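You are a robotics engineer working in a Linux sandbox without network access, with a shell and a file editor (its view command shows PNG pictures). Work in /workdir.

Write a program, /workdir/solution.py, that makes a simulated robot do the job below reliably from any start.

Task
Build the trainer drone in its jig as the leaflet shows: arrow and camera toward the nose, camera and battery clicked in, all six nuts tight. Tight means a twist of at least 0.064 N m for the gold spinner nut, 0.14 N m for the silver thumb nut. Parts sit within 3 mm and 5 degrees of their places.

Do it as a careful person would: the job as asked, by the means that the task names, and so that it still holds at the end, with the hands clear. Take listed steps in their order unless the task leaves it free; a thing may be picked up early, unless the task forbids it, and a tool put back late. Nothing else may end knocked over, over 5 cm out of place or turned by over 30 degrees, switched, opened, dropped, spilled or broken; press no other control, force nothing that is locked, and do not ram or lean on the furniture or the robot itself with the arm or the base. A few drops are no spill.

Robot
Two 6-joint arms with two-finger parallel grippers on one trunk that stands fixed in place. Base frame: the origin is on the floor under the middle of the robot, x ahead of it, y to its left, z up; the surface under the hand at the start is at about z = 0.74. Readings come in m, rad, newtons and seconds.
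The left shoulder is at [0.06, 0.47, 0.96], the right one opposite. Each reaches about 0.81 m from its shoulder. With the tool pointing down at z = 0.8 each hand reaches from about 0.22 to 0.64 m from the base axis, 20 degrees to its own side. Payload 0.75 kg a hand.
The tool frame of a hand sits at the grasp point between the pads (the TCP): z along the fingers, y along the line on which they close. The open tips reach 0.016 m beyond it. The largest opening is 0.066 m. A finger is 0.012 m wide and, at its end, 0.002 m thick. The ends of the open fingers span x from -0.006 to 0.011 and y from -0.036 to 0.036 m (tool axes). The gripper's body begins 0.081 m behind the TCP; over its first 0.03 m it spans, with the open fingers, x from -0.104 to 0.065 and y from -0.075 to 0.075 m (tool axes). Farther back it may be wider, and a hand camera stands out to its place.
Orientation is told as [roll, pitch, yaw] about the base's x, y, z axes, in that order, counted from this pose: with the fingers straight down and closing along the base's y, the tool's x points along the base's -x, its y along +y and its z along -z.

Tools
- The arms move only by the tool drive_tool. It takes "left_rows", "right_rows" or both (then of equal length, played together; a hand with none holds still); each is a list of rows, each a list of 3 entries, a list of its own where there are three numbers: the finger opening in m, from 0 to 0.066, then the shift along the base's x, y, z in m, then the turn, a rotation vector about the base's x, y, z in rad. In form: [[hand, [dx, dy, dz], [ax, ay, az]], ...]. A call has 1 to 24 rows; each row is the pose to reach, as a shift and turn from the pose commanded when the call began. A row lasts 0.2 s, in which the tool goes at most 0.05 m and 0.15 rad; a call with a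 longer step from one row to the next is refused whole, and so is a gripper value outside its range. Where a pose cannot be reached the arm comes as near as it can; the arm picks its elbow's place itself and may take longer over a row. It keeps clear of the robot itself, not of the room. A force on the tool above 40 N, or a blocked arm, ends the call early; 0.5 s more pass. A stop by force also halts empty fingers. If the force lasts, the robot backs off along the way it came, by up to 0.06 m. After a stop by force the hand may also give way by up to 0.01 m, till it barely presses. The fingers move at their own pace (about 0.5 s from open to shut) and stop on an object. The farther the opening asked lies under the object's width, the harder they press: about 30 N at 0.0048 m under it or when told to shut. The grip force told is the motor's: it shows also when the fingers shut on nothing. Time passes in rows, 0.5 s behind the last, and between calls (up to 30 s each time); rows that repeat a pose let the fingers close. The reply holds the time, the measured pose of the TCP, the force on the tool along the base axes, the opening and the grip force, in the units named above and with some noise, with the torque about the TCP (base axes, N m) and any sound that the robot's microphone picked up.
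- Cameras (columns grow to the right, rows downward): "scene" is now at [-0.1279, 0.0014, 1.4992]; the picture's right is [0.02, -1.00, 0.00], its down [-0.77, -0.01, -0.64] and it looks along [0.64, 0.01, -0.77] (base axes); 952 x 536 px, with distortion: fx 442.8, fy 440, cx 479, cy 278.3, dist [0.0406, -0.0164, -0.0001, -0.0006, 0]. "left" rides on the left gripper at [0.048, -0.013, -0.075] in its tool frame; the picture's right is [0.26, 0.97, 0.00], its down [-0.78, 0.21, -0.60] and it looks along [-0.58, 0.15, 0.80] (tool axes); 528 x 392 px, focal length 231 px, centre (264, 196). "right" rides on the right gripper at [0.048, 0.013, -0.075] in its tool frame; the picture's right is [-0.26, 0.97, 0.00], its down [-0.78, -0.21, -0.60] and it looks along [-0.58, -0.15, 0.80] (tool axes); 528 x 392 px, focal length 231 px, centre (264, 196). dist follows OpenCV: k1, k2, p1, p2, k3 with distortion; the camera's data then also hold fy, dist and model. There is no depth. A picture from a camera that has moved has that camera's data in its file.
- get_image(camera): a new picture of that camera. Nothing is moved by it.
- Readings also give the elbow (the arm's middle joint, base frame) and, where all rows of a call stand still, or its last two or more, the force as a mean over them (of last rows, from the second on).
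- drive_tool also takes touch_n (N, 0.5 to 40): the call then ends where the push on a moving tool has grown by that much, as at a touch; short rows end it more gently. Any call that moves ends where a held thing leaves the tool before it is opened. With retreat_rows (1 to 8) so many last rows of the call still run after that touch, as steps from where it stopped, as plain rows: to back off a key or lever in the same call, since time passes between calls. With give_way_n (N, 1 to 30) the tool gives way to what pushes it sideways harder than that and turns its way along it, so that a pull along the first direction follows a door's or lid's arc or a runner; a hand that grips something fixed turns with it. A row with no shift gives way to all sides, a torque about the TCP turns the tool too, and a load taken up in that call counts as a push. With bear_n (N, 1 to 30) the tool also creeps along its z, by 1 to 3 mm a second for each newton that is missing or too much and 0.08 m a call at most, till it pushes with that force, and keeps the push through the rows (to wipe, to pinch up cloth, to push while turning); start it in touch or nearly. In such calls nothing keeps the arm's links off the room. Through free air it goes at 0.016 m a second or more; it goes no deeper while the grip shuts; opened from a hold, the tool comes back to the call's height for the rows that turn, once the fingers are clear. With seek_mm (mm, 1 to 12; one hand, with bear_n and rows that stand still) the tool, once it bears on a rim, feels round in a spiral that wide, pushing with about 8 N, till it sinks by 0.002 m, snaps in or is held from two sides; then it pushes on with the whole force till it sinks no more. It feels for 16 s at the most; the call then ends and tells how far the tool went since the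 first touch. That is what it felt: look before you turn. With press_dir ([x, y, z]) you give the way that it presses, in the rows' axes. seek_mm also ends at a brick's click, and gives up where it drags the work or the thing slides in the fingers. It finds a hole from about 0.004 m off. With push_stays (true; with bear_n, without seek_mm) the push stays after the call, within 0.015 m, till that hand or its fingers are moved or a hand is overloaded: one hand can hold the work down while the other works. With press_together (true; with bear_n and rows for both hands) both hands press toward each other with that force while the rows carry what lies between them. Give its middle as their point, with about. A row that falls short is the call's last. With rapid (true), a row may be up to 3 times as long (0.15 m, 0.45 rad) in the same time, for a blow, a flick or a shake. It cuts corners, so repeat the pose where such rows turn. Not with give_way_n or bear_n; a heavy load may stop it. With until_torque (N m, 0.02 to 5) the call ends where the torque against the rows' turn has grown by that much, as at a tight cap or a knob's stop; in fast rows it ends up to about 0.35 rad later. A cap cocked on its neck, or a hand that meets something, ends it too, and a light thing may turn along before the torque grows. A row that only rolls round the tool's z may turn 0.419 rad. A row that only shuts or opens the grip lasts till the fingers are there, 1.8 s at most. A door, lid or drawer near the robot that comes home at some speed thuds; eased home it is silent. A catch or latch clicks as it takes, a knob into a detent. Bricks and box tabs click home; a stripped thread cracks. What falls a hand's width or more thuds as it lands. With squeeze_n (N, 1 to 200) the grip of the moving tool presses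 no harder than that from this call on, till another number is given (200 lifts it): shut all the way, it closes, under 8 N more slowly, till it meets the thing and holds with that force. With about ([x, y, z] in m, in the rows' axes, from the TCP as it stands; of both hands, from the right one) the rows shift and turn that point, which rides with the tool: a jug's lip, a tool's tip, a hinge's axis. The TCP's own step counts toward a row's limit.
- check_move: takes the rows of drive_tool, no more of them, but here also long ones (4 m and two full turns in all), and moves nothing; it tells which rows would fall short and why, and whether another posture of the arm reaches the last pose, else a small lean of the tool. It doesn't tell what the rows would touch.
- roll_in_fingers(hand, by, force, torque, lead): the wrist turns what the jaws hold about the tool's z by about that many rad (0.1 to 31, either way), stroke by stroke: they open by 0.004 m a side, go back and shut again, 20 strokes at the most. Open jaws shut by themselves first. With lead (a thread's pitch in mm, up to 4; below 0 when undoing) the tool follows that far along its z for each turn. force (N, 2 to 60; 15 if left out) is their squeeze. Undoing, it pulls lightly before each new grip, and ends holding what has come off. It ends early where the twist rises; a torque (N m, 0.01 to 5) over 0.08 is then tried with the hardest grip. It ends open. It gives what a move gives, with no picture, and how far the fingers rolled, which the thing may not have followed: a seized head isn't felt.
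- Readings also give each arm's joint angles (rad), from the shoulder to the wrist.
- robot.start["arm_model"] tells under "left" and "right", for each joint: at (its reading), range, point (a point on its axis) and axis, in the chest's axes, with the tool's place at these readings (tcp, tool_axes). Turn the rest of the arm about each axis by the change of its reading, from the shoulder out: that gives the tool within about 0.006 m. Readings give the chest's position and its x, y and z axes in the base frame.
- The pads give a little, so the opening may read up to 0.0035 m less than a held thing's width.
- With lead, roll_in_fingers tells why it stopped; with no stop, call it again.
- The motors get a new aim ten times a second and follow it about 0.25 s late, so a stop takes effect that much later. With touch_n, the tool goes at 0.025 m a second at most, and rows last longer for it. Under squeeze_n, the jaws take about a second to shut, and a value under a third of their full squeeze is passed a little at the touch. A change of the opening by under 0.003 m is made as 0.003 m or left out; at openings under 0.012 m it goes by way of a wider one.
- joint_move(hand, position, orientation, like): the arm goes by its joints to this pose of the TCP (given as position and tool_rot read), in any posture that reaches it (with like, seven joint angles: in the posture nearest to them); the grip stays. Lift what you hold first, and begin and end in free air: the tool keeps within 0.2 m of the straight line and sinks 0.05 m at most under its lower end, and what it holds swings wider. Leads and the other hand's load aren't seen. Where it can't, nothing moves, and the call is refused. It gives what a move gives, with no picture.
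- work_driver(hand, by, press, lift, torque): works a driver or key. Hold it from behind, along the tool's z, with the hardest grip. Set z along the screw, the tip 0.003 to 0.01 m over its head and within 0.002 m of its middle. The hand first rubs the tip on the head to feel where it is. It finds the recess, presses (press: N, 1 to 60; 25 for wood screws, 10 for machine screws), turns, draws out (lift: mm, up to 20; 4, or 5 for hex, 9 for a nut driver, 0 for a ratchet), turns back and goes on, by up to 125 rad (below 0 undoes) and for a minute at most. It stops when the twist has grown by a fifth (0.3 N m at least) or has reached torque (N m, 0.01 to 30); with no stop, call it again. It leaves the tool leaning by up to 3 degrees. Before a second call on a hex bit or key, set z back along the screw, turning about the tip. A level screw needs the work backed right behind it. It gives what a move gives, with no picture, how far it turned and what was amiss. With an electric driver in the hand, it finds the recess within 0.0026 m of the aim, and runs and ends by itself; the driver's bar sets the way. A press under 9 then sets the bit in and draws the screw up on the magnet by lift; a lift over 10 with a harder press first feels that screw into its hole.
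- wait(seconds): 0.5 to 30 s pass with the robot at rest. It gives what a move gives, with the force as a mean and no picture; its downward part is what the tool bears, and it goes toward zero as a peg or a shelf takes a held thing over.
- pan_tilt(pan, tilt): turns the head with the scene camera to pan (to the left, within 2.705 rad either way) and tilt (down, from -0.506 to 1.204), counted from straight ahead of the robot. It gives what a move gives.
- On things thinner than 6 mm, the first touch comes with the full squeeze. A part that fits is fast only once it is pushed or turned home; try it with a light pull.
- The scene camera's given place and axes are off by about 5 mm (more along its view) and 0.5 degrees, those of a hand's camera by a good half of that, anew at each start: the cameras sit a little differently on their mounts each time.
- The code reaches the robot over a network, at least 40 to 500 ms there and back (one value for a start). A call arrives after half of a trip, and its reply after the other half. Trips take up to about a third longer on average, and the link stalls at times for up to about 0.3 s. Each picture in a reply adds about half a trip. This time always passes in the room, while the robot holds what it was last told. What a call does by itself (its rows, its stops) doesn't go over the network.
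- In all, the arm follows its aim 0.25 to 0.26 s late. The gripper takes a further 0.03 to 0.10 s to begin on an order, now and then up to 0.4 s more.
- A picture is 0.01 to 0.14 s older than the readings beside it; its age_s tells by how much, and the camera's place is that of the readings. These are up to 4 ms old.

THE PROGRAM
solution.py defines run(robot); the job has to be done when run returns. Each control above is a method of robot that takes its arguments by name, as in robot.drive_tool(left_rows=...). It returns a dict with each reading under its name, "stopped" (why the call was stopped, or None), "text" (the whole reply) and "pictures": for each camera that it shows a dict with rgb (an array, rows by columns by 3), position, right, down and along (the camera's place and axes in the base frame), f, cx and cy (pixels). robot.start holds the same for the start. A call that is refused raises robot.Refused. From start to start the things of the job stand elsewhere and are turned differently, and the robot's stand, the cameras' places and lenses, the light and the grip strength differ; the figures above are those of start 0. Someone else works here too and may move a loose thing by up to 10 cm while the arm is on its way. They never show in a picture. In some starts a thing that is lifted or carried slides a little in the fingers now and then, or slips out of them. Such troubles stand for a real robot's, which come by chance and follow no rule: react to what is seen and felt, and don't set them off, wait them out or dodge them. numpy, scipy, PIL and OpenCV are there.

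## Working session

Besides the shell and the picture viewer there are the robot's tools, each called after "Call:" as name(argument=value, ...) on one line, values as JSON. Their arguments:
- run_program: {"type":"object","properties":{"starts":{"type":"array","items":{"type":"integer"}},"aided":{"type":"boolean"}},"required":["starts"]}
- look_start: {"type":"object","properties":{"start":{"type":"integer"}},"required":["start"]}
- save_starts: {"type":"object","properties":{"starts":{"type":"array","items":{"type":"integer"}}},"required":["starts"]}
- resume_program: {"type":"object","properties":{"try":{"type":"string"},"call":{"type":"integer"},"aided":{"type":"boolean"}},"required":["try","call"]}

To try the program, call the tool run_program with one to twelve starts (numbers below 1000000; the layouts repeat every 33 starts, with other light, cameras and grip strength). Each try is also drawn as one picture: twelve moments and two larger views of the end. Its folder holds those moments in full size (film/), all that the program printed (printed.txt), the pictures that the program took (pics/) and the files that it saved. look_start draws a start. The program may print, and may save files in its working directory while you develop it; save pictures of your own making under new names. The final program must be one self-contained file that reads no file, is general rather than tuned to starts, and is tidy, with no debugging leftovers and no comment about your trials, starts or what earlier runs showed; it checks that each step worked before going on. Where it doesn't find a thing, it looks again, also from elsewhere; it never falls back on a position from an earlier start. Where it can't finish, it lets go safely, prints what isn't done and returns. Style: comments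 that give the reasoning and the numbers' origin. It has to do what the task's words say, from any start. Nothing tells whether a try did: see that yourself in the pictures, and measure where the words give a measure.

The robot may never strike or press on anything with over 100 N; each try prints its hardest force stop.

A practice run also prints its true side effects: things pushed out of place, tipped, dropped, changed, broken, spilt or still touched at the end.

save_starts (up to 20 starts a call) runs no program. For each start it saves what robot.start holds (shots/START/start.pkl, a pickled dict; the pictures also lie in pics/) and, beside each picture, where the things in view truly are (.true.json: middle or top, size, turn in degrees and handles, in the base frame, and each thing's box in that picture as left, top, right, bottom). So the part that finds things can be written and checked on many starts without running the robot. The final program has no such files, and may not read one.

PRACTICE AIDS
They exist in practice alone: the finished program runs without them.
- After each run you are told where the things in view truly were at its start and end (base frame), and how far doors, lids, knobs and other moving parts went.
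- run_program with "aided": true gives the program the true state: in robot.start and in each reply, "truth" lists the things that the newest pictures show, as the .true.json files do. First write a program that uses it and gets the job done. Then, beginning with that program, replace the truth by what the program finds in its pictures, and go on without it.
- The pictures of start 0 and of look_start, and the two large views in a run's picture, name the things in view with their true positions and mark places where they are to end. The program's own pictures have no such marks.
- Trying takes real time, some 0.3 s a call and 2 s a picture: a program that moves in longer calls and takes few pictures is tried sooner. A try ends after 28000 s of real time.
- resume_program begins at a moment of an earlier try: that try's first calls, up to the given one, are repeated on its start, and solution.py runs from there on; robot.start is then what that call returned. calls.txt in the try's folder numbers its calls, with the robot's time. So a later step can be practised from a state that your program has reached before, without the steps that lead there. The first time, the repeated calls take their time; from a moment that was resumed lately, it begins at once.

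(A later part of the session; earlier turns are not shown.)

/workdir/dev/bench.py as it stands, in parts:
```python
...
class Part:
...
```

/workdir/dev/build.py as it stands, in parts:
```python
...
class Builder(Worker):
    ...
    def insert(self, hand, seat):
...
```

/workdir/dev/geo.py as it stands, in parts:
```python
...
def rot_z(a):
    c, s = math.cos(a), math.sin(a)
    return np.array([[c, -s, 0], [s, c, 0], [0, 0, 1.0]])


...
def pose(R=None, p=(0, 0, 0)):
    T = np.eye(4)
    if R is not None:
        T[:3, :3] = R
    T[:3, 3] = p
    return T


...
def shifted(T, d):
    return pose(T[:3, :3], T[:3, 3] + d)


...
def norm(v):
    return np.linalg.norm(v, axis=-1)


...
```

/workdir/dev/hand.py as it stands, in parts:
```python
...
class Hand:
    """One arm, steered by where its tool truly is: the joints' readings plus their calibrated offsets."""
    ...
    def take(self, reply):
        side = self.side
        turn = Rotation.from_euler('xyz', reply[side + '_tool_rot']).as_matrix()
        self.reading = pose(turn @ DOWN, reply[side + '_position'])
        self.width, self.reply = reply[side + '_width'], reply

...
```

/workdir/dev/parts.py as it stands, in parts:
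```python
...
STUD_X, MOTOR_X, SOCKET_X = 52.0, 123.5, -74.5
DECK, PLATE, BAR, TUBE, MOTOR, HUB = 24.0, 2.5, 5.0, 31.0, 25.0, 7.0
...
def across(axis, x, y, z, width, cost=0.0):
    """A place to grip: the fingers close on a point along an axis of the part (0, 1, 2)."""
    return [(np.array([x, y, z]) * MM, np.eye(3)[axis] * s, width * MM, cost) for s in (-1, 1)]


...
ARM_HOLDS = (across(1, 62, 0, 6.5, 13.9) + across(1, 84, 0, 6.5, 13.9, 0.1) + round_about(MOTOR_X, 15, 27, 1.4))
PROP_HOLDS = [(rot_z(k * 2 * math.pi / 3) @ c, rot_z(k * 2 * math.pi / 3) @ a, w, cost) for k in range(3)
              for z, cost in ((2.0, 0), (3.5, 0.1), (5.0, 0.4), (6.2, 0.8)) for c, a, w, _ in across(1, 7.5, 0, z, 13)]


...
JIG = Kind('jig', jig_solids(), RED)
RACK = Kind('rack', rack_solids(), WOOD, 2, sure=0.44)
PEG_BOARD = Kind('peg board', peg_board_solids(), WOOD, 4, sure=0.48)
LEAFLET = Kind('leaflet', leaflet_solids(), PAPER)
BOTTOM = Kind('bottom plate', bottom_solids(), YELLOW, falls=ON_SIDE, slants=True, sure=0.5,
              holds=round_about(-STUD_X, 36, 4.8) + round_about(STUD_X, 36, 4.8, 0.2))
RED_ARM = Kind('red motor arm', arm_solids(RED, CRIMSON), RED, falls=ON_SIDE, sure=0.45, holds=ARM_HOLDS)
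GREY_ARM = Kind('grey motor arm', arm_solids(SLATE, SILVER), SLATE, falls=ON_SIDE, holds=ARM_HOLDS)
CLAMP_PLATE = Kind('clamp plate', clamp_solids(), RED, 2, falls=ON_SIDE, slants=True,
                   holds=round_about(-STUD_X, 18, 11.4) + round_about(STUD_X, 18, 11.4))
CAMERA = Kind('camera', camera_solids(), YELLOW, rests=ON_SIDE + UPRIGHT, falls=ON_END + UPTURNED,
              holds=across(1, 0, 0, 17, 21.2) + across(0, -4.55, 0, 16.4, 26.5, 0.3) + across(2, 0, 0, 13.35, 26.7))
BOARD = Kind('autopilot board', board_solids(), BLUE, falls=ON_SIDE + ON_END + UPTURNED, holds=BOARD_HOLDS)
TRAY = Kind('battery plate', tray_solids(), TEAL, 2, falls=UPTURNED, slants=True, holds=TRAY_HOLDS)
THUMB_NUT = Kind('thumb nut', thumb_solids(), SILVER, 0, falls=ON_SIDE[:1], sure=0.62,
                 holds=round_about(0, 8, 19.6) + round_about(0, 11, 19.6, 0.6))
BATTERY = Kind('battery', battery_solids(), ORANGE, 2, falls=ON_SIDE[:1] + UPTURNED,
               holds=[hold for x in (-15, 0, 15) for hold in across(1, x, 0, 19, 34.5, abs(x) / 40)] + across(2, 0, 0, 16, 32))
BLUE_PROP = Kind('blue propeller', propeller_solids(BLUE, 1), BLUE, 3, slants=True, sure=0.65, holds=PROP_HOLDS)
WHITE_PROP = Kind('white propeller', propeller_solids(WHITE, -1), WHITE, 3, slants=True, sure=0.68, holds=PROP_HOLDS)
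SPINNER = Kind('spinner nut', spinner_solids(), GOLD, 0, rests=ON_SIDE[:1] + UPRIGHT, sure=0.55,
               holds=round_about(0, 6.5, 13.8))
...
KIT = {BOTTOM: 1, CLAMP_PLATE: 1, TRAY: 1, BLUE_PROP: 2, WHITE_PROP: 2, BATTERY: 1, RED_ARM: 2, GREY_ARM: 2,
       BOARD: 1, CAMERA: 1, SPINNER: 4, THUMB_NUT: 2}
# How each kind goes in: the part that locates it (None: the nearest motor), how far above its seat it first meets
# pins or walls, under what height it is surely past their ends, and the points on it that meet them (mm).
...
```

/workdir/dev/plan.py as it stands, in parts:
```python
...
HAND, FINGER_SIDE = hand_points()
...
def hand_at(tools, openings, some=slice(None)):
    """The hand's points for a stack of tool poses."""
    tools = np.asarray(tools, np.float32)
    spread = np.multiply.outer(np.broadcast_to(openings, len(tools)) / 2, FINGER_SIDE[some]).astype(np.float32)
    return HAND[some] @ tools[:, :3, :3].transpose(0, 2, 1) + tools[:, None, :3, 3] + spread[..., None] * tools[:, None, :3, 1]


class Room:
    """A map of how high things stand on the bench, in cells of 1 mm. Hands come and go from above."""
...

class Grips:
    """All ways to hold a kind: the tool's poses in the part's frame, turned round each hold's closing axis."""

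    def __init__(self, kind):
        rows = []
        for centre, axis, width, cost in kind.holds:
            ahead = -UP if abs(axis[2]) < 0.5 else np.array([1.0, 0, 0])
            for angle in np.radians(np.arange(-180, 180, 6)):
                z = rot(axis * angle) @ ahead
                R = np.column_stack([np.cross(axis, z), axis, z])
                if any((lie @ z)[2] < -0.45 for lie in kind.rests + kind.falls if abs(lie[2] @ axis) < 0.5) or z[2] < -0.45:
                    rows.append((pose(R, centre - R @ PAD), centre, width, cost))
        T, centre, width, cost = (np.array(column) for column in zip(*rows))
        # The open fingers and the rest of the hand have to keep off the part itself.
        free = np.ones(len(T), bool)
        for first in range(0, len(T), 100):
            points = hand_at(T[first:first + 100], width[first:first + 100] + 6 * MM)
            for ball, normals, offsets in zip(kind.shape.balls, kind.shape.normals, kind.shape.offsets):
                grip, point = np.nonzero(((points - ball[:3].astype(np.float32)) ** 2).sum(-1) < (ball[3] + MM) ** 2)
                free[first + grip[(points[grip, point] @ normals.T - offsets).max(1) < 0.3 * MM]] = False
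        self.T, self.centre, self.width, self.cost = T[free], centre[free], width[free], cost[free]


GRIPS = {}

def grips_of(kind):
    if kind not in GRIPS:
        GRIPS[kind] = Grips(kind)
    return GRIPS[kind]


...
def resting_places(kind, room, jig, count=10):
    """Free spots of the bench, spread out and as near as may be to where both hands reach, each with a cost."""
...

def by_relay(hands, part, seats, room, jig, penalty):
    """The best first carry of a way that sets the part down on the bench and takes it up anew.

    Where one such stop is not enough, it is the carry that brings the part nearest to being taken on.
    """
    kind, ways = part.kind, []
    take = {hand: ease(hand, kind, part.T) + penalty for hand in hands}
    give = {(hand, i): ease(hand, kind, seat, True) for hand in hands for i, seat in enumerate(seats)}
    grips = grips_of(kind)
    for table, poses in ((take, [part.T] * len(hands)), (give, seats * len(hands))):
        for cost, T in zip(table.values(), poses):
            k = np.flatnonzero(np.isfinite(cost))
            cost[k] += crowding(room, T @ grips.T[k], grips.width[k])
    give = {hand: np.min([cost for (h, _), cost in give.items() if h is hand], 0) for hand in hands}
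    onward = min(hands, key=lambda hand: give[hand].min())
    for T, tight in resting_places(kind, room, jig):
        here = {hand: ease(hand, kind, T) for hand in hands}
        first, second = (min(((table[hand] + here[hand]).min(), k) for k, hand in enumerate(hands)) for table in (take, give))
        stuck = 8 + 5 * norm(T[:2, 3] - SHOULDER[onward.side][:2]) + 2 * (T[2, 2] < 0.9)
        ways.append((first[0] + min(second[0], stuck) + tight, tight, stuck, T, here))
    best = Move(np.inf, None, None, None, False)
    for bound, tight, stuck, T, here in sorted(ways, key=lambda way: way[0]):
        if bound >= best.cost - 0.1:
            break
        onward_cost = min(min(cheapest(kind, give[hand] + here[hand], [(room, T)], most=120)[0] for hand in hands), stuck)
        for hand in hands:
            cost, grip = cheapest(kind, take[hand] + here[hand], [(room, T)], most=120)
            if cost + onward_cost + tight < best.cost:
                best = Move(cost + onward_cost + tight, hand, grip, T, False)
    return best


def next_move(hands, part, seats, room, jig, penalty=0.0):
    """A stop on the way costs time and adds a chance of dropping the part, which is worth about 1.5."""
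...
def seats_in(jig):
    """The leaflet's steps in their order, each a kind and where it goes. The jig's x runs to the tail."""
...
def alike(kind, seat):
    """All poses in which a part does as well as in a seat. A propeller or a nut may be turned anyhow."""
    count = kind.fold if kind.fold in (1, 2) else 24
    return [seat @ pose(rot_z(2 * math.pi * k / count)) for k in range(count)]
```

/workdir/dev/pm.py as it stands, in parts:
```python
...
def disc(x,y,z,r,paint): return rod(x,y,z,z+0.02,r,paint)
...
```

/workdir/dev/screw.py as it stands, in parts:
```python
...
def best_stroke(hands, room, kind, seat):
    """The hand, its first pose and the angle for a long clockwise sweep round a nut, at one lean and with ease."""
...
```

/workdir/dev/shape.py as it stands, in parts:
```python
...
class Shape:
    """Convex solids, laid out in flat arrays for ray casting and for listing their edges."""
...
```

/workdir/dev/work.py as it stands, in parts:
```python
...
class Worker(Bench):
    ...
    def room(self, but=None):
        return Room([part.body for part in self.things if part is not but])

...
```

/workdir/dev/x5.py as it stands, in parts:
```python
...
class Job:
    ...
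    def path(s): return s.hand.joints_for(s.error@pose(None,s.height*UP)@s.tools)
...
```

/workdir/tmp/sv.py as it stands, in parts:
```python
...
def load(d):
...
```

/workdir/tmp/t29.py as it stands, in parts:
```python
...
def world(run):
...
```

View /workdir/tmp/m.png

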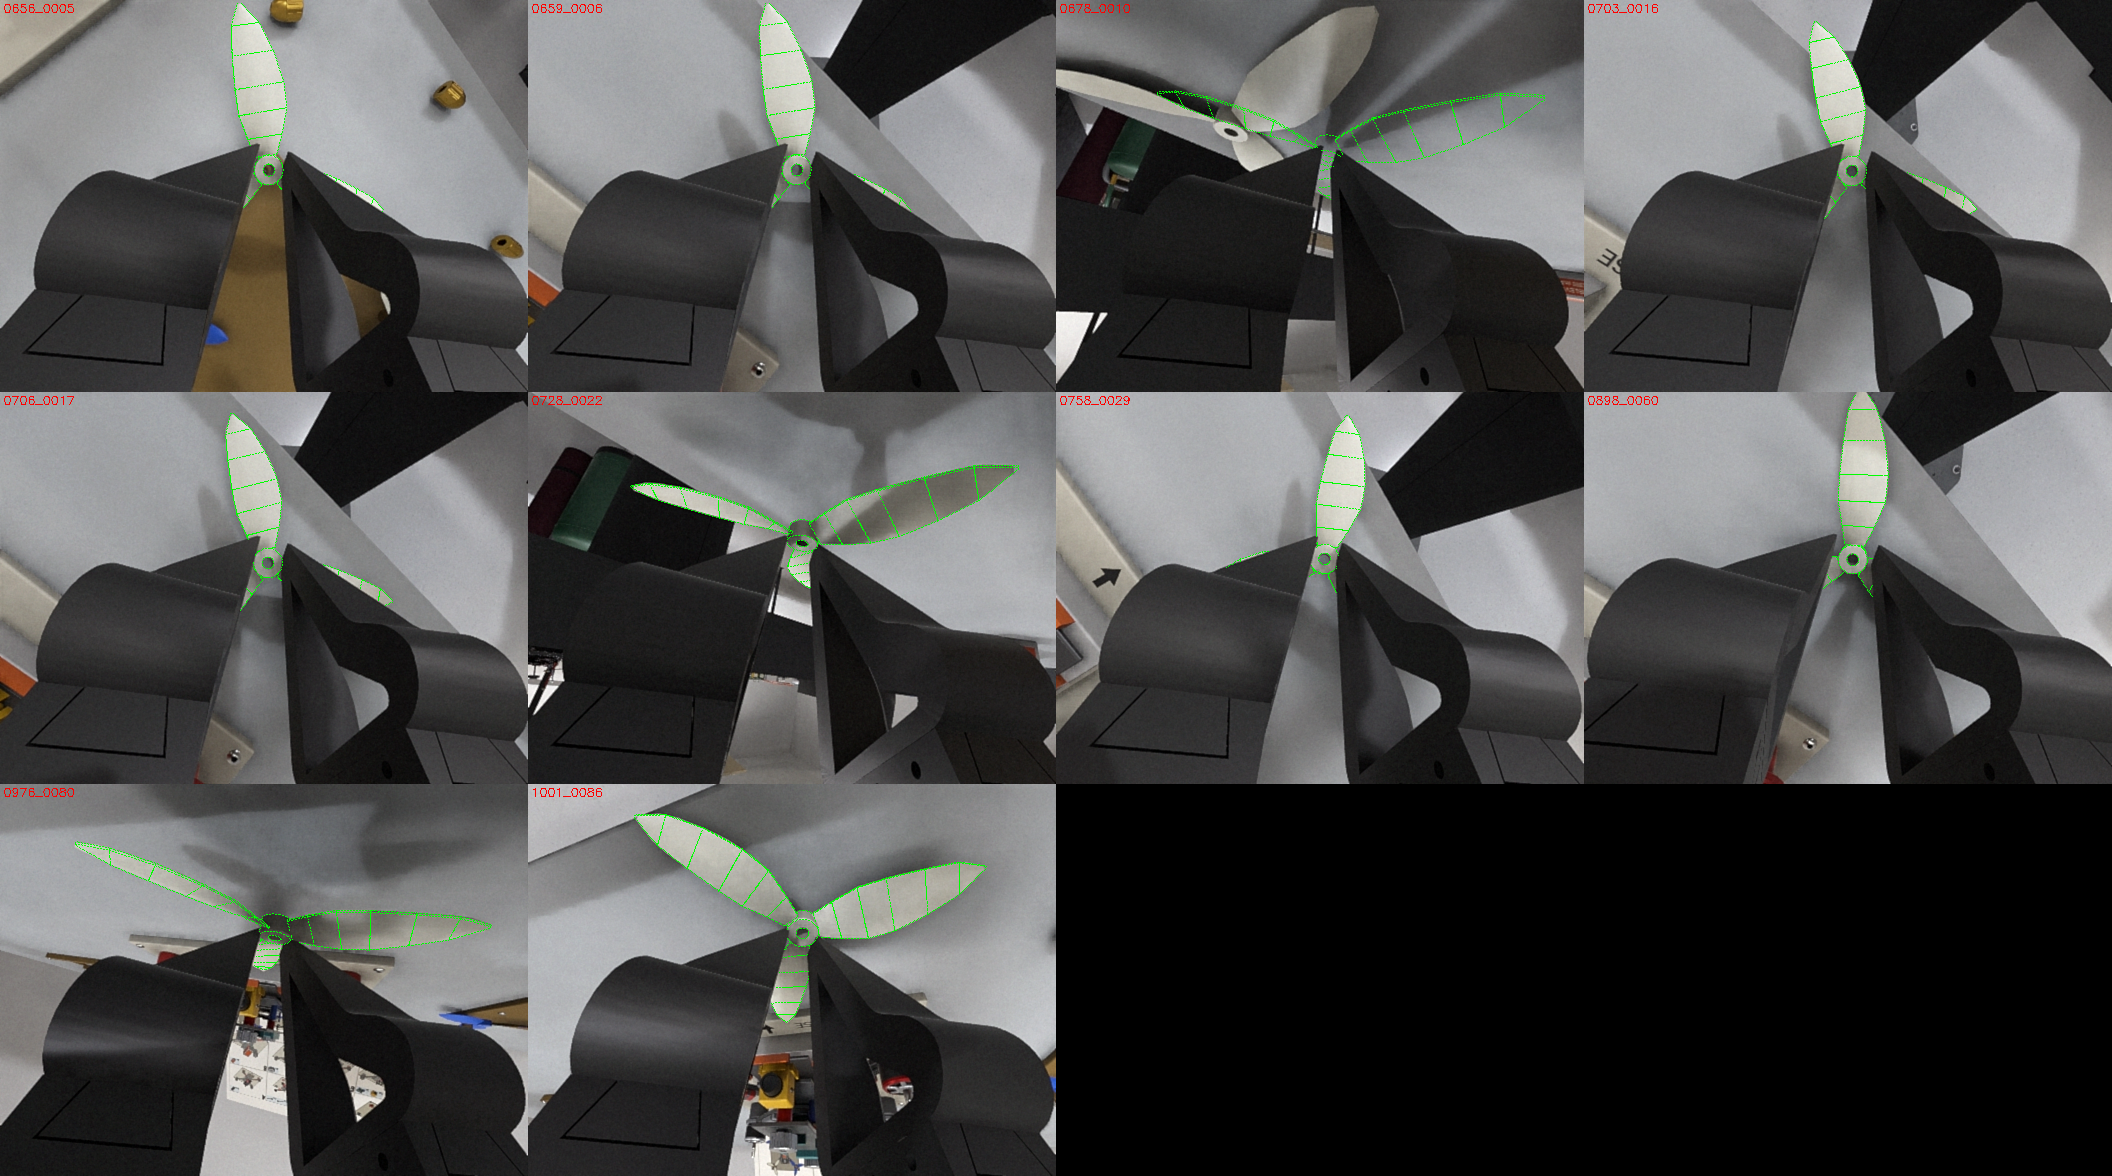

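```bash
cd /workdir; grep -v "sight\|MARK\|settle" runs/024_start0/out.txt | cut -c1-175 | sed 's/np.float64//g' | head -120; grep -h "in hand\|closed" runs/01[134]_start0/out.txt runs/025*/out.txt | cut -c1-100 | awk '/closed/{print;n=0} /in hand/{if(n<1)print;n++}'
```

```text
 481 in hand [0.4 -0.1 -3.6 | -0.2 0.2 -1.1] 0.81 18.80
 483 in hand [0.4 -0.1 -3.5 | -0.2 0.2 -0.9] 0.81 18.80
 484 peck 0 [0. 0.] [ 1.2 -1.6 12. ]
 485 peck 1 [-0.25  0.25] [ 1.5 -2.3 12. ]
 486 peck 2 [0.  0.5] [0.8 0.8 5.8]
 487 in hand [0.0 0.2 -3.3 | -0.1 0.2 -0.7] 0.71 17.90
 487    slid [0.2 0.2 -3.4 | -0.3 3.2 -1.2] 0.74
 487 seen [0.4 1.1 5.3]
 488 down [-0.8 0.2 5.4 | 0.3 0.1 0.5]
 490 stroke right 128.00 lean 4.00
 496 nut 5.50 -> 6.16 [-0.5 -0.2 6.2 | 0.0 -0.0 -75.0] 0.64 ([0.811, 0.824], -128.0, 0) ([0.803, 0.813], -90.0, 0)
 499   stroke 10 [ 0.8  0.7 -0.4] [ 0.6 -0.1 -0.9] 18.20 8.80 tz -0.04
 501   stroke 10 [ 0.2 -0.7 -0.9] [-0.4  0.9 -1.2] 18.20 8.70 tz -0.07
 503   stroke 10 [ 0.3 -0.  -0.9] [-0.5  0.7 -1. ] 18.20 8.40 tz -0.03
 505   stroke 10 [-0.6 -0.2 -0.9] [-0.1  0.9 -0.9] 18.20 9.20 tz -0.04
 507   stroke 10 [-0.2  0.4 -0.8] [-0.   0.3 -1. ] 18.20 8.10 tz -0.06
 509   stroke 10 [ 0.4 -0.2 -0.4] [-0.1  0.6 -0.8] 18.20 8.40 tz -0.02
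 510 nut 4.63 -> 4.25 [-0.2 -0.0 4.2 | -0.0 -0.0 0.0] 0.65 ([0.809, 0.822], 142.0, 0) ([0.803, 0.813], -90.0, 0)
 512   stroke 10 [ 0.7  0.4 -0.6] [ 0.   0.3 -0.6] 18.20 7.90 tz -0.05
 514   stroke 10 [-0.1  0.2 -0.4] [ 0.1 -0.4 -0.7] 18.20 8.60 tz -0.01
 516   stroke 10 [-0.9  0.4 -0.6] [ 0.2 -0.4 -0.7] 18.20 7.40 tz -0.09
 518   stroke 10 [-0.4 -0.6 -0.3] [ 0.1  0.5 -0.5] 18.20 8.90 tz -0.01
 520   stroke 10 [-0.2  0.2 -0.4] [ 0.3  0.4 -0.8] 18.20 9.00 tz -0.01
 522   stroke 10 [ 0.2 -0.1 -0.6] [ 0.1  0.6 -0.8] 18.20 7.90 tz -0.03
 523 nut 2.71 -> 2.26 [-0.2 0.0 2.3 | 0.0 -0.0 -0.0] 0.61 ([0.807, 0.82], 52.0, 0) ([0.803, 0.813], -90.0, 0)
 525   stroke 10 [-0.4 -0.2 -0.5] [ 0.5  0.1 -0.7] 18.20 8.10 tz -0.06
 527   stroke 10 [-0.1 -0.7 -0.5] [ 0.3  0.4 -0.9] 18.20 8.30 tz -0.04
 529   stroke 10 [-0.4 -0.2 -0.4] [ 0.8  0.2 -0.4] 18.20 8.60 tz -0.08
 531   stroke 10 [ 0.7 -0.4 -1. ] [-0.3  0.2 -0.7] 18.20 7.90 tz -0.02
 533   stroke 10 [ 1.   0.3 -0.4] [ 0.8  0.3 -0.6] 18.20 9.00 tz -0.09
 535   stroke 10 [ 0.1 -0.3 -0.2] [-0.9  0.6 -1.4] 19.30 10.30 tz -0.07
 536 nut 0.72 -> 0.87 [-0.2 0.1 0.9 | 0.0 -0.0 0.0] 0.64 ([0.806, 0.819], 78.0, 0) ([0.803, 0.814], -90.0, 0)
 538   stroke 10 [-1.2  0.3 -0.9] [-1.1  0.6 -1.2] 19.30 11.30 tz -0.11
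 539 nut 0.61 -> 0.85 [-0.1 0.1 0.9 | 0.0 -0.0 -0.0] 0.65 ([0.806, 0.819], 69.0, 0) ([0.803, 0.814], -90.0, 0)
 541   stroke 10 [ 0.1  0.3 -0.4] [-0.2  0.7 -1. ] 18.20 9.00 tz -0.12
 542 nut 0.60 -> 0.74 [-0.0 0.1 0.7 | 0.0 -0.0 0.0] 0.63 ([0.806, 0.819], 55.0, 0) ([0.803, 0.814], -90.0, 0)
 543 stroke right 112.00 lean 36.00
 546 nut 0.73 -> 1.27 [0.6 -0.0 1.3 | -0.0 0.0 -0.0] 0.64 ([0.806, 0.819], 41.0, 0) ([0.803, 0.814], -90.0, 0)
 549   stroke 6 [ 0.7 -0.3  1.4] [ 0.1 -1.2 -1.4] 19.30 5.90 tz -0.07
 550 nut 1.05 -> 0.67 [0.5 0.1 0.7 | -0.1 0.0 0.0] 0.66 ([0.806, 0.819], -27.0, 0) ([0.803, 0.813], -90.0, 0)
 552   stroke 6 [0.2 1.1 1.1] [ 0.6 -0.3 -0.4] 18.80 6.40 tz -0.12
 553 nut 0.45 -> 0.63 [0.4 0.1 0.6 | -0.1 0.0 0.0] 0.65 ([0.806, 0.819], -77.0, 0) ([0.803, 0.813], -90.0, 0)
 555   stroke 6 [-0.7  0.4  0.9] [-0.5  0.5 -1. ] 19.60 5.90 tz -0.02
 556 nut 0.40 -> 0.84 [0.5 0.2 0.8 | -0.1 -0.0 -0.0] 0.65 ([0.806, 0.819], -103.0, 0) ([0.803, 0.813], -90.0, 0)
 558   stroke 6 [-1.3  0.   1.1] [ 0.1 -0.  -0.7] 19.30 7.00 tz -0.13
 559 nut 0.62 -> 0.86 [0.5 0.0 0.9 | -0.1 -0.0 -0.0] 0.65 ([0.806, 0.819], -112.0, 0) ([0.803, 0.813], -90.0, 0)
 561   stroke 6 [-0.5  0.2  0.9] [-1.7  0.8 -1.5] 18.50 4.00 tz -0.06
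 562 nut 0.64 -> 0.66 [0.5 0.1 0.7 | -0.1 0.0 -0.0] 0.64 ([0.806, 0.819], -131.0, 0) ([0.803, 0.813], -90.0, 0)
 563 stroke right 128.00 lean 4.00
 566 nut 0.74 -> 1.96 [0.1 -0.1 2.0 | 0.0 -0.0 0.0] 0.65 ([0.806, 0.819], 55.0, 0) ([0.803, 0.813], -90.0, 0)
 569   stroke 6 [0.7 0.9 1.6] [-1.7  0.6 -0.8] 18.20 3.80 tz -0.08
 570 nut 1.70 -> 1.23 [-0.1 0.0 1.2 | -0.0 -0.0 0.0] 0.65 ([0.806, 0.819], 51.0, 0) ([0.803, 0.813], -90.0, 0)
 572   stroke 6 [-0.6 -0.1  1.8] [-1.4  0.3 -1.1] 18.20 5.00 tz -0.13
 573 nut 0.97 -> 1.04 [-0.1 0.0 1.0 | 0.0 -0.0 0.0] 0.61 ([0.806, 0.819], 51.0, 0) ([0.803, 0.813], -90.0, 0)
 575   stroke 6 [-0.6 -0.   0.2] [-1.   0.7 -1.3] 18.20 4.80 tz -0.00
 576 nut 0.78 -> 1.12 [-0.1 0.1 1.1 | 0.0 -0.0 0.0] 0.65 ([0.806, 0.819], 50.0, 0) ([0.803, 0.813], -90.0, 0)
 578   stroke 6 [ 0.8 -0.7  0.6] [-0.4  1.2 -1.5] 18.20 5.80 tz 0.03
 579 nut 0.86 -> 0.94 [-0.1 0.1 0.9 | 0.0 -0.0 0.0] 0.64 ([0.806, 0.819], 50.0, 0) ([0.803, 0.813], -90.0, 0)
 581   stroke 6 [-0.7 -0.5 -0.5] [-0.5  0.8 -1.3] 18.50 5.30 tz -0.05
 582 nut 0.68 -> 0.90 [-0.1 0.1 0.9 | 0.0 -0.0 0.0] 0.64 ([0.806, 0.819], 49.0, 0) ([0.803, 0.813], -90.0, 0)
 584   stroke 6 [-0.7 -0.1 -0.7] [-0.8  0.5 -1. ] 18.50 4.60 tz -0.02
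 585 nut 0.64 -> 1.15 [-0.2 0.0 1.2 | 0.0 -0.0 0.0] 0.62 ([0.806, 0.819], 48.0, 0) ([0.803, 0.813], -90.0, 0)
 587   stroke 10 [-0.7 -0.1  0.1] [ 0.1 -0.1 -1.6] 18.50 8.80 tz 0.03
 588 nut 0.90 -> 0.96 [0.0 0.1 1.0 | 0.0 -0.0 -0.0] 0.63 ([0.806, 0.819], 47.0, 0) ([0.803, 0.813], -90.0, 0)
 590   stroke 10 [ 1.3 -0.5 -1. ] [-0.7  0.6 -0.6] 18.50 9.20 tz -0.01
 591 nut 0.70 -> 1.22 [0.0 0.0 1.2 | 0.0 -0.0 0.0] 0.64 ([0.806, 0.819], 45.0, 0) ([0.803, 0.813], -90.0, 0)
 593   stroke 10 [-1.  -0.3  0.3] [ 1.5 -0.3 -1. ] 18.80 8.70 tz -0.05
 594 nut 0.97 -> 0.94 [-0.0 -0.0 0.9 | 0.0 -0.0 0.0] 0.62 ([0.806, 0.819], 44.0, 0) ([0.803, 0.813], -90.0, 0)
 596   stroke 15 [0.2 0.  0.1] [-0.3  0.5 -1.2] 18.80 14.10 tz -0.04
 597 nut 0.68 -> 0.99 [0.0 0.2 1.0 | 0.0 -0.0 0.0] 0.64 ([0.806, 0.819], 39.0, 0) ([0.803, 0.813], -90.0, 0)
 599   stroke 15 [ 0.2  0.9 -0.8] [-0.4  0.6 -1. ] 19.00 16.00 tz -0.14
 600 nut 0.74 -> 1.00 [-0.1 0.0 1.0 | 0.0 -0.0 0.0] 0.61 ([0.806, 0.819], 32.0, 0) ([0.803, 0.813], -90.0, 0)
 602   stroke 15 [ 0.2  0.5 -0.7] [-0.7  0.7 -1.2] 18.80 16.40 tz -0.15
 603 nut 0.75 -> 1.05 [-0.0 0.1 1.1 | 0.0 -0.0 0.0] 0.63 ([0.806, 0.819], 21.0, 0) ([0.803, 0.813], -90.0, 0)
 604 stroke right 128.00 lean 4.00
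 607 nut 1.05 -> 2.02 [0.0 -0.2 2.0 | 0.0 -0.0 0.0] 0.64 ([0.806, 0.819], 21.0, 0) ([0.803, 0.813], -90.0, 0)
 610   stroke 20 [0.4 0.6 0.7] [ 0.4  0.4 -0.9] 18.80 19.50 tz -0.22
 611 nut 1.76 -> 1.01 [-0.1 0.0 1.0 | 0.0 -0.0 0.0] 0.63 ([0.806, 0.819], 20.0, 0) ([0.803, 0.813], -90.0, 0)
 613   stroke 20 [ 0.4  0.4 -0. ] [-1.4  0.9 -1.2] 18.80 18.80 tz -0.21
 614 nut 0.76 -> 1.04 [-0.2 -0.0 1.0 | 0.0 -0.0 0.0] 0.62 ([0.806, 0.819], 19.0, 0) ([0.803, 0.813], -90.0, 0)
 616   stroke 20 [-0.4 -0.  -0.1] [ 0.1  0.3 -1.3] 18.50 18.10 tz -0.24
 617 nut 0.78 -> 0.88 [-0.1 0.1 0.9 | 0.0 -0.0 0.0] 0.63 ([0.805, 0.819], 17.0, 0) ([0.802, 0.813], -90.0, 0)
 619   stroke 25 [-0.6 -0.4 -0.7] [-0.9  0.8 -0.8] 18.20 20.90 tz -0.24
 620 nut 0.63 -> 1.01 [-0.1 -0.0 1.0 | 0.0 -0.0 0.0] 0.65 ([0.806, 0.819], 13.0, 0) ([0.803, 0.813], -90.0, 0)
 622   stroke 25 [-0.7 -0.6 -0.5] [-0.1  0.4 -0.8] 17.90 21.20 tz -0.27
 623 nut 0.76 -> 1.02 [-0.1 0.0 1.0 | 0.0 -0.0 0.0] 0.62 ([0.806, 0.819], 11.0, 0) ([0.803, 0.813], -90.0, 0)
 625   stroke 25 [ 0.  -0.1 -0.3] [ 0.1  0.4 -0.8] 18.80 23.80 tz -0.12
 626 nut 0.77 -> 0.97 [-0.1 0.1 1.0 | 0.0 -0.0 0.0] 0.62 ([0.806, 0.819], -6.0, 0) ([0.803, 0.813], -90.0, 0)
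 628   stroke 200 [ 0.1 -0.1 -0.2] [-0.5  0.7 -1. ] 18.50 30.30 tz -0.11
 629 nut 0.71 -> 0.98 [-0.1 0.0 1.0 | 0.0 -0.0 0.0] 0.65 ([0.806, 0.819], -7.0, 0) ([0.803, 0.813], -90.0, 0)
 631   stroke 200 [-0.3 -0.4 -0.6] [-1.   0.8 -0.8] 18.80 30.00 tz -0.13
 632 nut 0.72 -> 0.99 [-0.1 0.0 1.0 | 0.0 -0.0 0.0] 0.63 ([0.806, 0.819], -8.0, 0) ([0.803, 0.813], -90.0, 0)
 634   stroke 200 [ 0.1  0.1 -0.1] [-0.4  0.6 -1.2] 18.80 29.70 tz -0.14
 635 nut 0.73 -> 1.02 [-0.1 -0.0 1.0 | 0.0 -0.0 0.0] 0.63 ([0.806, 0.819], -9.0, 0) ([0.803, 0.813], -90.0, 0)
 637   stroke 200 [-0.2 -0.   0.4] [-0.4  0.5 -0.7] 18.80 30.10 tz -0.12
 638 nut 0.77 -> 1.06 [-0.1 0.0 1.1 | 0.0 -0.0 0.0] 0.62 ([0.806, 0.819], -10.0, 0) ([0.803, 0.813], -90.0, 0)
  87 closed 3.90 of 4.80 [-1.0 -0.1 -0.0 | 0.2 0.3 -0.0]
  89 in hand [1.1 0.2 0.2 | 0.1 0.6 0.3] 0.72 1034.13 3.90
 121 closed 13.40 of 13.90 [0.4 -0.3 -0.4 | 0.1 0.1 0.3]
 123 in hand [-0.0 0.1 0.6 | 0.1 -0.0 -0.2] 0.59 1248.71 13.40
 144 closed 26.60 of 27.00 [-0.5 -0.2 0.5 | 0.3 -0.6 0.2]
 146 in hand [-0.6 -0.1 0.9 | 0.7 0.0 -0.7] 0.74 681.56 26.60
 179 closed 26.60 of 27.00 [-0.1 -0.2 0.3 | -0.1 -0.0 0.0]
 181 in hand [-0.0 0.2 -0.7 | 0.1 -0.6 0.6] 0.64 706.40 26.60
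 213 closed 26.60 of 27.00 [1.4 -1.2 -1.2 | 0.2 0.1 0.2]
 215 in hand [-0.3 0.1 -0.3 | -0.2 0.3 -0.4] 0.49 709.91 free [1.6 0.6 -3.0 | 1.5 -4.9 -2.7] 0.49 26
 243 closed 26.60 of 27.00 [-0.7 0.7 -0.7 | -0.1 -0.1 -0.1]
 245 in hand [-0.4 -0.1 0.3 | 0.7 -0.2 -0.7] 0.50 1772.34 free [0.9 0.5 -1.4 | 2.5 -3.6 -0.3] 0.49 2
 268 closed 10.90 of 11.40 [-0.6 -0.3 0.5 | 0.2 -0.1 0.4]
 270 in hand [-0.6 -0.1 0.4 | 0.2 0.8 0.7] 0.73 972.79 free [-0.7 -0.1 0.5 | 0.2 1.0 0.8] 0.74 10.90
 298 closed 25.80 of 26.50 [1.0 -0.4 -0.2 | 0.1 -0.1 0.0]
 300 in hand [0.8 0.1 -0.9 | 0.2 -0.3 -0.1] 0.65 319.54 free [0.8 0.1 -1.1 | 0.3 -1.5 -0.3] 0.65 25.
 316 closed 21.00 of 21.20 [0.0 -0.8 0.9 | 0.1 0.1 0.3]
 318 in hand [0.2 -0.2 -0.1 | -0.1 0.1 0.0] 0.63 255.58 free [0.5 -0.2 -0.3 | -0.6 0.9 -0.3] 0.65 21
 243 closed 13.40 of 13.90 [0.5 -0.2 0.4 | 0.3 -0.1 -0.1]
 245 in hand [-0.8 0.0 -0.0 | 0.1 0.1 0.4] 0.50 13.40
 268 closed 10.90 of 11.40 [-0.8 0.2 0.7 | 0.0 -0.2 0.3]
 270 in hand [-0.7 -0.1 0.1 | 0.6 0.7 0.7] 0.74 10.90
 297 closed 25.80 of 26.50 [-0.3 -0.3 0.2 | 0.0 -0.1 0.1]
 299 in hand [-0.4 0.1 -0.6 | 0.2 -0.5 -0.1] 0.64 25.80
 315 closed 21.00 of 21.20 [-0.0 -0.7 -0.1 | 0.3 -0.2 0.2]
 317 in hand [0.3 -0.1 -0.1 | 0.0 0.1 -0.3] 0.63 21.00
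 359 closed 37.00 of 37.10 [-0.2 0.8 1.3 | 0.1 -0.0 0.1]
 361 in hand [0.5 -0.0 -0.1 | -0.1 0.5 -0.0] 0.54 37.00
 384 closed 42.80 of 44.00 [0.3 -0.1 -0.5 | 0.0 0.1 0.3]
 386 in hand [0.5 -0.1 -0.7 | -1.0 3.0 0.6] 0.64 42.80
 410 closed 18.80 of 19.60 [-1.3 0.4 0.3 | -0.1 -0.2 0.1]
 412 in hand [-0.3 -0.3 -0.1 | 0.1 0.5 0.5] 0.75 18.80
 659 closed 34.40 of 34.50 [-0.2 -0.2 -0.7 | -0.1 0.2 -0.3]
 661 in hand [-0.1 0.2 -0.5 | 0.0 0.9 -0.0] 0.67 34.40
 695 closed 0.00 of 13.00 [2.8 1.6 -1.4 | 0.0 0.4 0.4]
 697 in hand [-0.7 0.2 -0.9 | -0.2 0.0 1.1] 0.12 0.00
 724 closed 12.60 of 13.00 [0.8 2.2 -0.5 | -0.0 -0.2 -0.1]
 726 in hand [0.8 0.5 -0.0 | 0.1 -0.7 -1.9] 0.22 12.30
 745 closed 0.00 of 13.00 [3.4 1.7 -2.9 | -0.3 0.9 0.1]
 747 in hand [0.2 -0.1 -0.2 | -0.0 -0.0 1.0] 0.14 0.00
 790 closed 12.00 of 13.00 [-0.5 1.0 -0.8 | -0.1 0.0 -0.0]
 792 in hand [-0.4 -0.9 -1.3 | 0.0 -0.4 -0.1] 0.27 12.00
 846 closed 0.30 of 13.00 [0.9 -3.0 -5.0 | 0.7 0.1 -0.1]
 848 in hand [-0.7 -0.2 -0.5 | 0.1 -0.1 -2.0] 0.19 0.00
```

```bash
cd /workdir; cp -r dev tmp/dev_ctx4; grep -h "PLACED" runs/01[134]_start0/out.txt runs/025*/out.txt | cut -c1-160; python - <<'E'
import re
def sub(f,a,b,n=1):
    s=open(f).read();assert s.count(a)>=1,(f,a);open(f,'w').write(s.replace(a,b,n))
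f='dev/parts.py'
sub(f,'''PROP_HOLDS = [(rot_z(k * 2 * math.pi / 3) @ c, rot_z(k * 2 * math.pi / 3) @ a, w, cost) for k in range(3)
              for z, cost in ((2.0, 0), (3.5, 0.1), (5.0, 0.4), (6.2, 0.8)) for c, a, w, _ in across(1, 7.5, 0, z, 13)]
''','')
sub(f,', sure=0.65, holds=PROP_HOLDS)',', sure=0.65)')
sub(f,', sure=0.68, holds=PROP_HOLDS)',', sure=0.68)')
s=open(f).read();i=s.index('# How each kind goes in')
s=s[:i]+'''PROPS, ARMS = (BLUE_PROP, WHITE_PROP), (RED_ARM, GREY_ARM)
# A propeller spins freely on its shaft, so a hand has to keep off all of its disc.
DISC = Shape([rod(0, 0, 0, 6.7, 64, UNKNOWN)])
# How far above its seat a nut stands when it is slid on and its thread is about to take.
THREAD = {THUMB_NUT: 5.5 * MM, SPINNER: 4.5 * MM}
# How each kind goes in: the part that locates it (None: the nearest motor), how far above its seat (a nut: above its
# thread) it first meets pins or walls, under what height it is surely past their ends, the points on it that meet
# them, and the height at which those show (mm).
STUDS = [(-STUD_X, 0), (STUD_X, 0)]
for kinds, host, entry, inside, mates, top in (
        ([BOTTOM], JIG, 6, 3, [(-88, 0), (64, 0)], PLATE), (ARMS, BOTTOM, 4.5, 2.3, [(17.1, 0), (31.1, 0)], BAR),
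        ([CLAMP_PLATE], BOTTOM, 46, 42, STUDS, TUBE), ([CAMERA], BOTTOM, 5.5, 3.5, [(0, 0)], 26.7),
        ([BOARD], CLAMP_PLATE, 9.5, 5.5, [(15.25, 15.25), (-15.25, -15.25)], 16.3), ([TRAY], BOTTOM, 15, 11, STUDS, PLATE),
        ([THUMB_NUT], BOTTOM, 6.5, 2.8, [(0, 0)], 13), ([BATTERY], TRAY, 7.5, 5, [(0, 0)], 32),
        (PROPS, None, 16, 11.5, [(0, 0)], HUB), ([SPINNER], None, 4.5, 1.8, [(0, 0)], 19.8)):
    for kind in kinds:
        kind.host, kind.entry, kind.inside = host, entry * MM, inside * MM
        kind.mates = np.array([(x, y, 0) for x, y in mates]) * MM
        kind.marks = kind.mates + top * MM * UP
'''
open(f,'w').write(s)
f='dev/plan.py'
s=open(f).read();i=s.index('class Grips:');j=s.index('GRIPS = {}')
s=s[:i]+'''def square_grips(kind):
    """The tool's poses in a part's frame, turned round each hold's closing axis as far as the part leaves room."""
    rows = []
    for centre, axis, width, cost in kind.holds:
        ahead = -UP if abs(axis[2]) < 0.5 else np.array([1.0, 0, 0])
        for angle in np.radians(np.arange(-180, 180, 6)):
            z = rot(axis * angle) @ ahead
            R = np.column_stack([np.cross(axis, z), axis, z])
            if any((lie @ z)[2] < -0.45 for lie in kind.rests + kind.falls if abs(lie[2] @ axis) < 0.5) or z[2] < -0.45:
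                rows.append((pose(R, centre - R @ PAD), centre, width, cost))
    T, _, width, _ = (np.array(column) for column in zip(*rows))
    free = np.ones(len(T), bool)
    for first in range(0, len(T), 100):
        points = hand_at(T[first:first + 100], width[first:first + 100] + 6 * MM)
        for ball, normals, offsets in zip(kind.shape.balls, kind.shape.normals, kind.shape.offsets):
            grip, point = np.nonzero(((points - ball[:3].astype(np.float32)) ** 2).sum(-1) < (ball[3] + MM) ** 2)
            free[first + grip[(points[grip, point] @ normals.T - offsets).max(1) < 0.3 * MM]] = False
    return [row for row, ok in zip(rows, free) if ok]


def hub_grips(kind):
    """A propeller's blades leave no room for a fingertip's whole width, and a sloping blade twists out of a grip.

    So the tool leans, and the low corners of its tips pinch the hub: one on the low side of a blade's root, the
    other in the gap opposite. The corners are aimed 1.5 mm over the hub's foot, so that one comes to lie on the blade.
    """
    s, rows = 1 if kind is BLUE_PROP else -1, []
    for blade in (0, 120, 240):
        for aside, cost in ((6, 0.2), (13, 0.0), (22, 0.2)):
            toward = s * rot_z(math.radians(blade - s * aside))[:, 1]
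            for lean in np.radians(np.arange(12, 47, 4)):
                z, edge = -toward * math.sin(lean) - UP * math.cos(lean), toward * math.cos(lean) - UP * math.sin(lean)
                for x in (edge, -edge):
                    R = np.column_stack([x, np.cross(z, x), z])
                    pad = (1.5 * UP - 5.3 * edge - 3 * z) * MM
                    rows.append((pose(R, pad - R @ PAD), 5 * MM * UP, 12.6 * MM, cost + 3 * max(0, 0.35 - lean)))
    return rows


class Grips:
    """All ways to hold a kind: the tool's pose in the part's frame, the point between the pads, the width, a cost."""

    def __init__(self, kind):
        rows = hub_grips(kind) if kind in PROPS else square_grips(kind)
        self.T, self.centre, self.width, self.cost = (np.array(column) for column in zip(*rows))

    def like(self, grip):
        """Which grips are much the same as one of them."""
        return (norm(self.centre - self.centre[grip]) < 5 * MM) & (norm(self.T[:, :3, 1:3] - self.T[grip, :3, 1:3]).max(1) < 0.25)


'''+s[j:]
open(f,'w').write(s)
sub(f,'''def by_relay(hands, part, seats, room, jig, penalty):
    """The best first carry of a way that sets the part down on the bench and takes it up anew.
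''','''def by_relay(hands, part, seats, room, later, jig, penalty):
    """The best first carry of a way that sets the part down, where the later room is free, and takes it up anew.
''')
sub(f,'resting_places(kind, room, jig):\n        here','resting_places(kind, later, jig):\n        here')
sub(f,'give[hand] + here[hand], [(room, T)]','give[hand] + here[hand], [(later, T)]')
sub(f,'take[hand] + here[hand], [(room, T)]','take[hand] + here[hand], [(later, T)]')
sub(f,'by_relay(hands, part, seats, room, jig, penalty)\n    return','by_relay(hands, part, seats, room, room, jig, penalty)\n    return')
sub(f,'''    count = kind.fold if kind.fold in (1, 2) else 24
    return [seat @ pose(rot_z(2 * math.pi * k / count)) for k in range(count)]''','''    yaws = {1: [0], 2: [0, 180], 3: range(0, 120, 8), 0: [0]}[kind.fold]
    return [seat @ pose(rot_z(math.radians(yaw))) for yaw in yaws]''')
E
cat > tmp/t30.py <<'E'
import sys;sys.path.insert(0,'dev')
from plan import *
import pickle,time
np.set_printoptions(precision=3,suppress=True,linewidth=200)
KINDS={k.name:k for k in list(KIT)+[JIG,RACK,PEG_BOARD,LEAFLET]}
class Rb: start=pickle.load(open('shots/0/start.pkl','rb'))
hands=[Hand(Rb,s) for s in SHOULDER]
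t=time.time();print(len(HAND),[len(grips_of(k).T) for k in KIT],time.time()-t)
def desc(m,p):
    G=grips_of(p.kind);o=f'{m.hand.side[0]}{m.cost:.1f}('
    for T in(p.T,m.goal): R=(T@G.T[m.grip])[:3,:3];o+=f'{math.degrees(math.acos(-R[2,2]))*np.sign(-R[2,0]):.0f} '
    return o[:-1]+')'
for run in sys.argv[1:]:
    W=[Part(KINDS[n],T) for n,T in pickle.load(open(run+'/world.pkl','rb'))];jig=W[0].T;loose=[p for p in W if p.kind in KIT];t=time.time();out=[]
    for kind,seat in seats_in(jig):
        if not any(p.kind is kind for p in loose): out.append('MISSING');continue
        p=min((p for p in loose if p.kind is kind),key=lambda p:norm(p.middle-seat[:3,3]));loose.remove(p);room=Room([(DISC,x.T) if x.kind in PROPS and x not in loose else x.body for x in W if x is not p]);o=kind.name[:5]+':';p.T=shifted(p.T,UP*max(0,-p.foot))
        for k in range(4):
            m=next_move(hands,p,alike(kind,shifted(seat,UP*THREAD.get(kind,0))),room,jig)
            if not np.isfinite(m.cost): o+='FAIL';break
            o+=desc(m,p);p.T=m.goal
            if m.final: break
        else: o+='LOOP'
        p.T=seat;out.append(o if k>1 or 'FAIL' in o or m.cost>3 or kind in PROPS+(SPINNER,) else o[:5]+str(k))
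        if kind is SPINNER and not loose:
            from screw import best_stroke
            out.append(str([(h and h.side[0],round(math.degrees(a))) for q in W if q.kind in THREAD for h,T,a in [best_stroke(hands,Room([(DISC,x.T) if x.kind in PROPS else x.body for x in W if x is not q and (q.kind is SPINNER or x.kind not in PROPS+(SPINNER,BATTERY))]),q.kind,q.T)]]))
    print(run,jig[:2,3],round(time.time()-t),' '.join(out),flush=True)
E
ls runs/*/world.pkl shots/*/world.pkl 2>/dev/null | tr '\n' ' '
```

```text
 109 PLACED bottom plate [0.4 0.6 -0.1 | -0.5 -0.5 -0.2] 0.67
 165 PLACED grey motor arm [0.4 -0.4 -0.3 | -1.6 0.4 -1.4] 0.59
 201 PLACED grey motor arm [-0.5 0.6 1.3 | 1.3 1.2 -0.3] 0.60
 232 PLACED red motor arm [-0.1 -0.1 0.1 | -0.0 -0.0 -1.0] 0.47 free [-0.2 0.0 0.5 | -0.5 0.0 -1.1] 0.47
 258 PLACED red motor arm [-1.6 1.2 0.1 | 0.0 0.0 -0.7] 0.36 free [-2.7 0.1 6.7 | 0.6 3.5 0.0] 0.43
 283 PLACED clamp plate [0.2 0.1 0.0 | 0.0 0.0 -0.2] 0.37 free [0.3 -0.4 6.0 | -0.7 0.6 0.1] 0.71
 258 PLACED red motor arm [-0.5 -0.0 0.1 | 0.0 -0.0 -0.1] 0.53 free [-0.5 -0.0 0.1 | 0.3 -0.1 -0.0] 0.53
 283 PLACED clamp plate [0.7 0.0 0.3 | -0.0 0.0 -0.0] 0.69 free [0.6 0.0 0.6 | -0.3 0.1 -0.0] 0.70
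 345 PLACED camera [0.7 -0.3 0.1 | 0.0 -0.0 1.0] 0.44 free [-0.2 -0.2 0.5 | 0.2 2.2 0.9] 0.46
 374 PLACED autopilot board [0.9 0.8 0.5 | -0.0 -0.0 -0.2] 0.57 free [1.0 0.6 0.7 | -0.7 -0.6 -0.2] 0.58
 400 PLACED battery plate [-0.5 -0.1 -0.4 | 0.1 0.0 -0.0] 0.62 free [-0.5 -0.0 -0.6 | 0.5 0.1 -0.0] 0.62
 680 PLACED battery [-0.0 -0.5 0.8 | 0.1 0.0 0.7] 0.49 free [0.6 -0.4 2.1 | 1.8 -1.3 -0.3] 0.58
 712 PLACED blue propeller [-0.1 0.0 0.0 | 0.0 -0.0 -0.0] 0.07 free [-0.0 0.1 15.4 | 1.8 -2.4 -1.3] 0.09
 763 PLACED white propeller [0.3 -0.4 0.0 | -0.0 -0.0 0.6] 0.10 free [-0.4 -1.5 -0.1 | -1.6 -3.6 1.3] 0.13
 834 PLACED white propeller [2.2 2.4 -0.1 | 0.0 0.0 -3.4] 0.49 free [2.6 2.6 0.0 | -0.1 0.5 -3.8] 0.70
 866 PLACED blue propeller [0.0 0.7 -0.0 | 0.0 -0.0 -1.2] 0.10 free [-1.0 1.1 -1.3 | 0.6 0.9 -2.0] 0.10
runs/009_start1/world.pkl runs/010_start0/world.pkl runs/010_start2/world.pkl runs/010_start3/world.pkl runs/010_start4/world.pkl runs/010_start5/world.pkl runs/010_start6/world.pkl runs/010_start7/world.pkl runs/010_start8/world.pkl 
```

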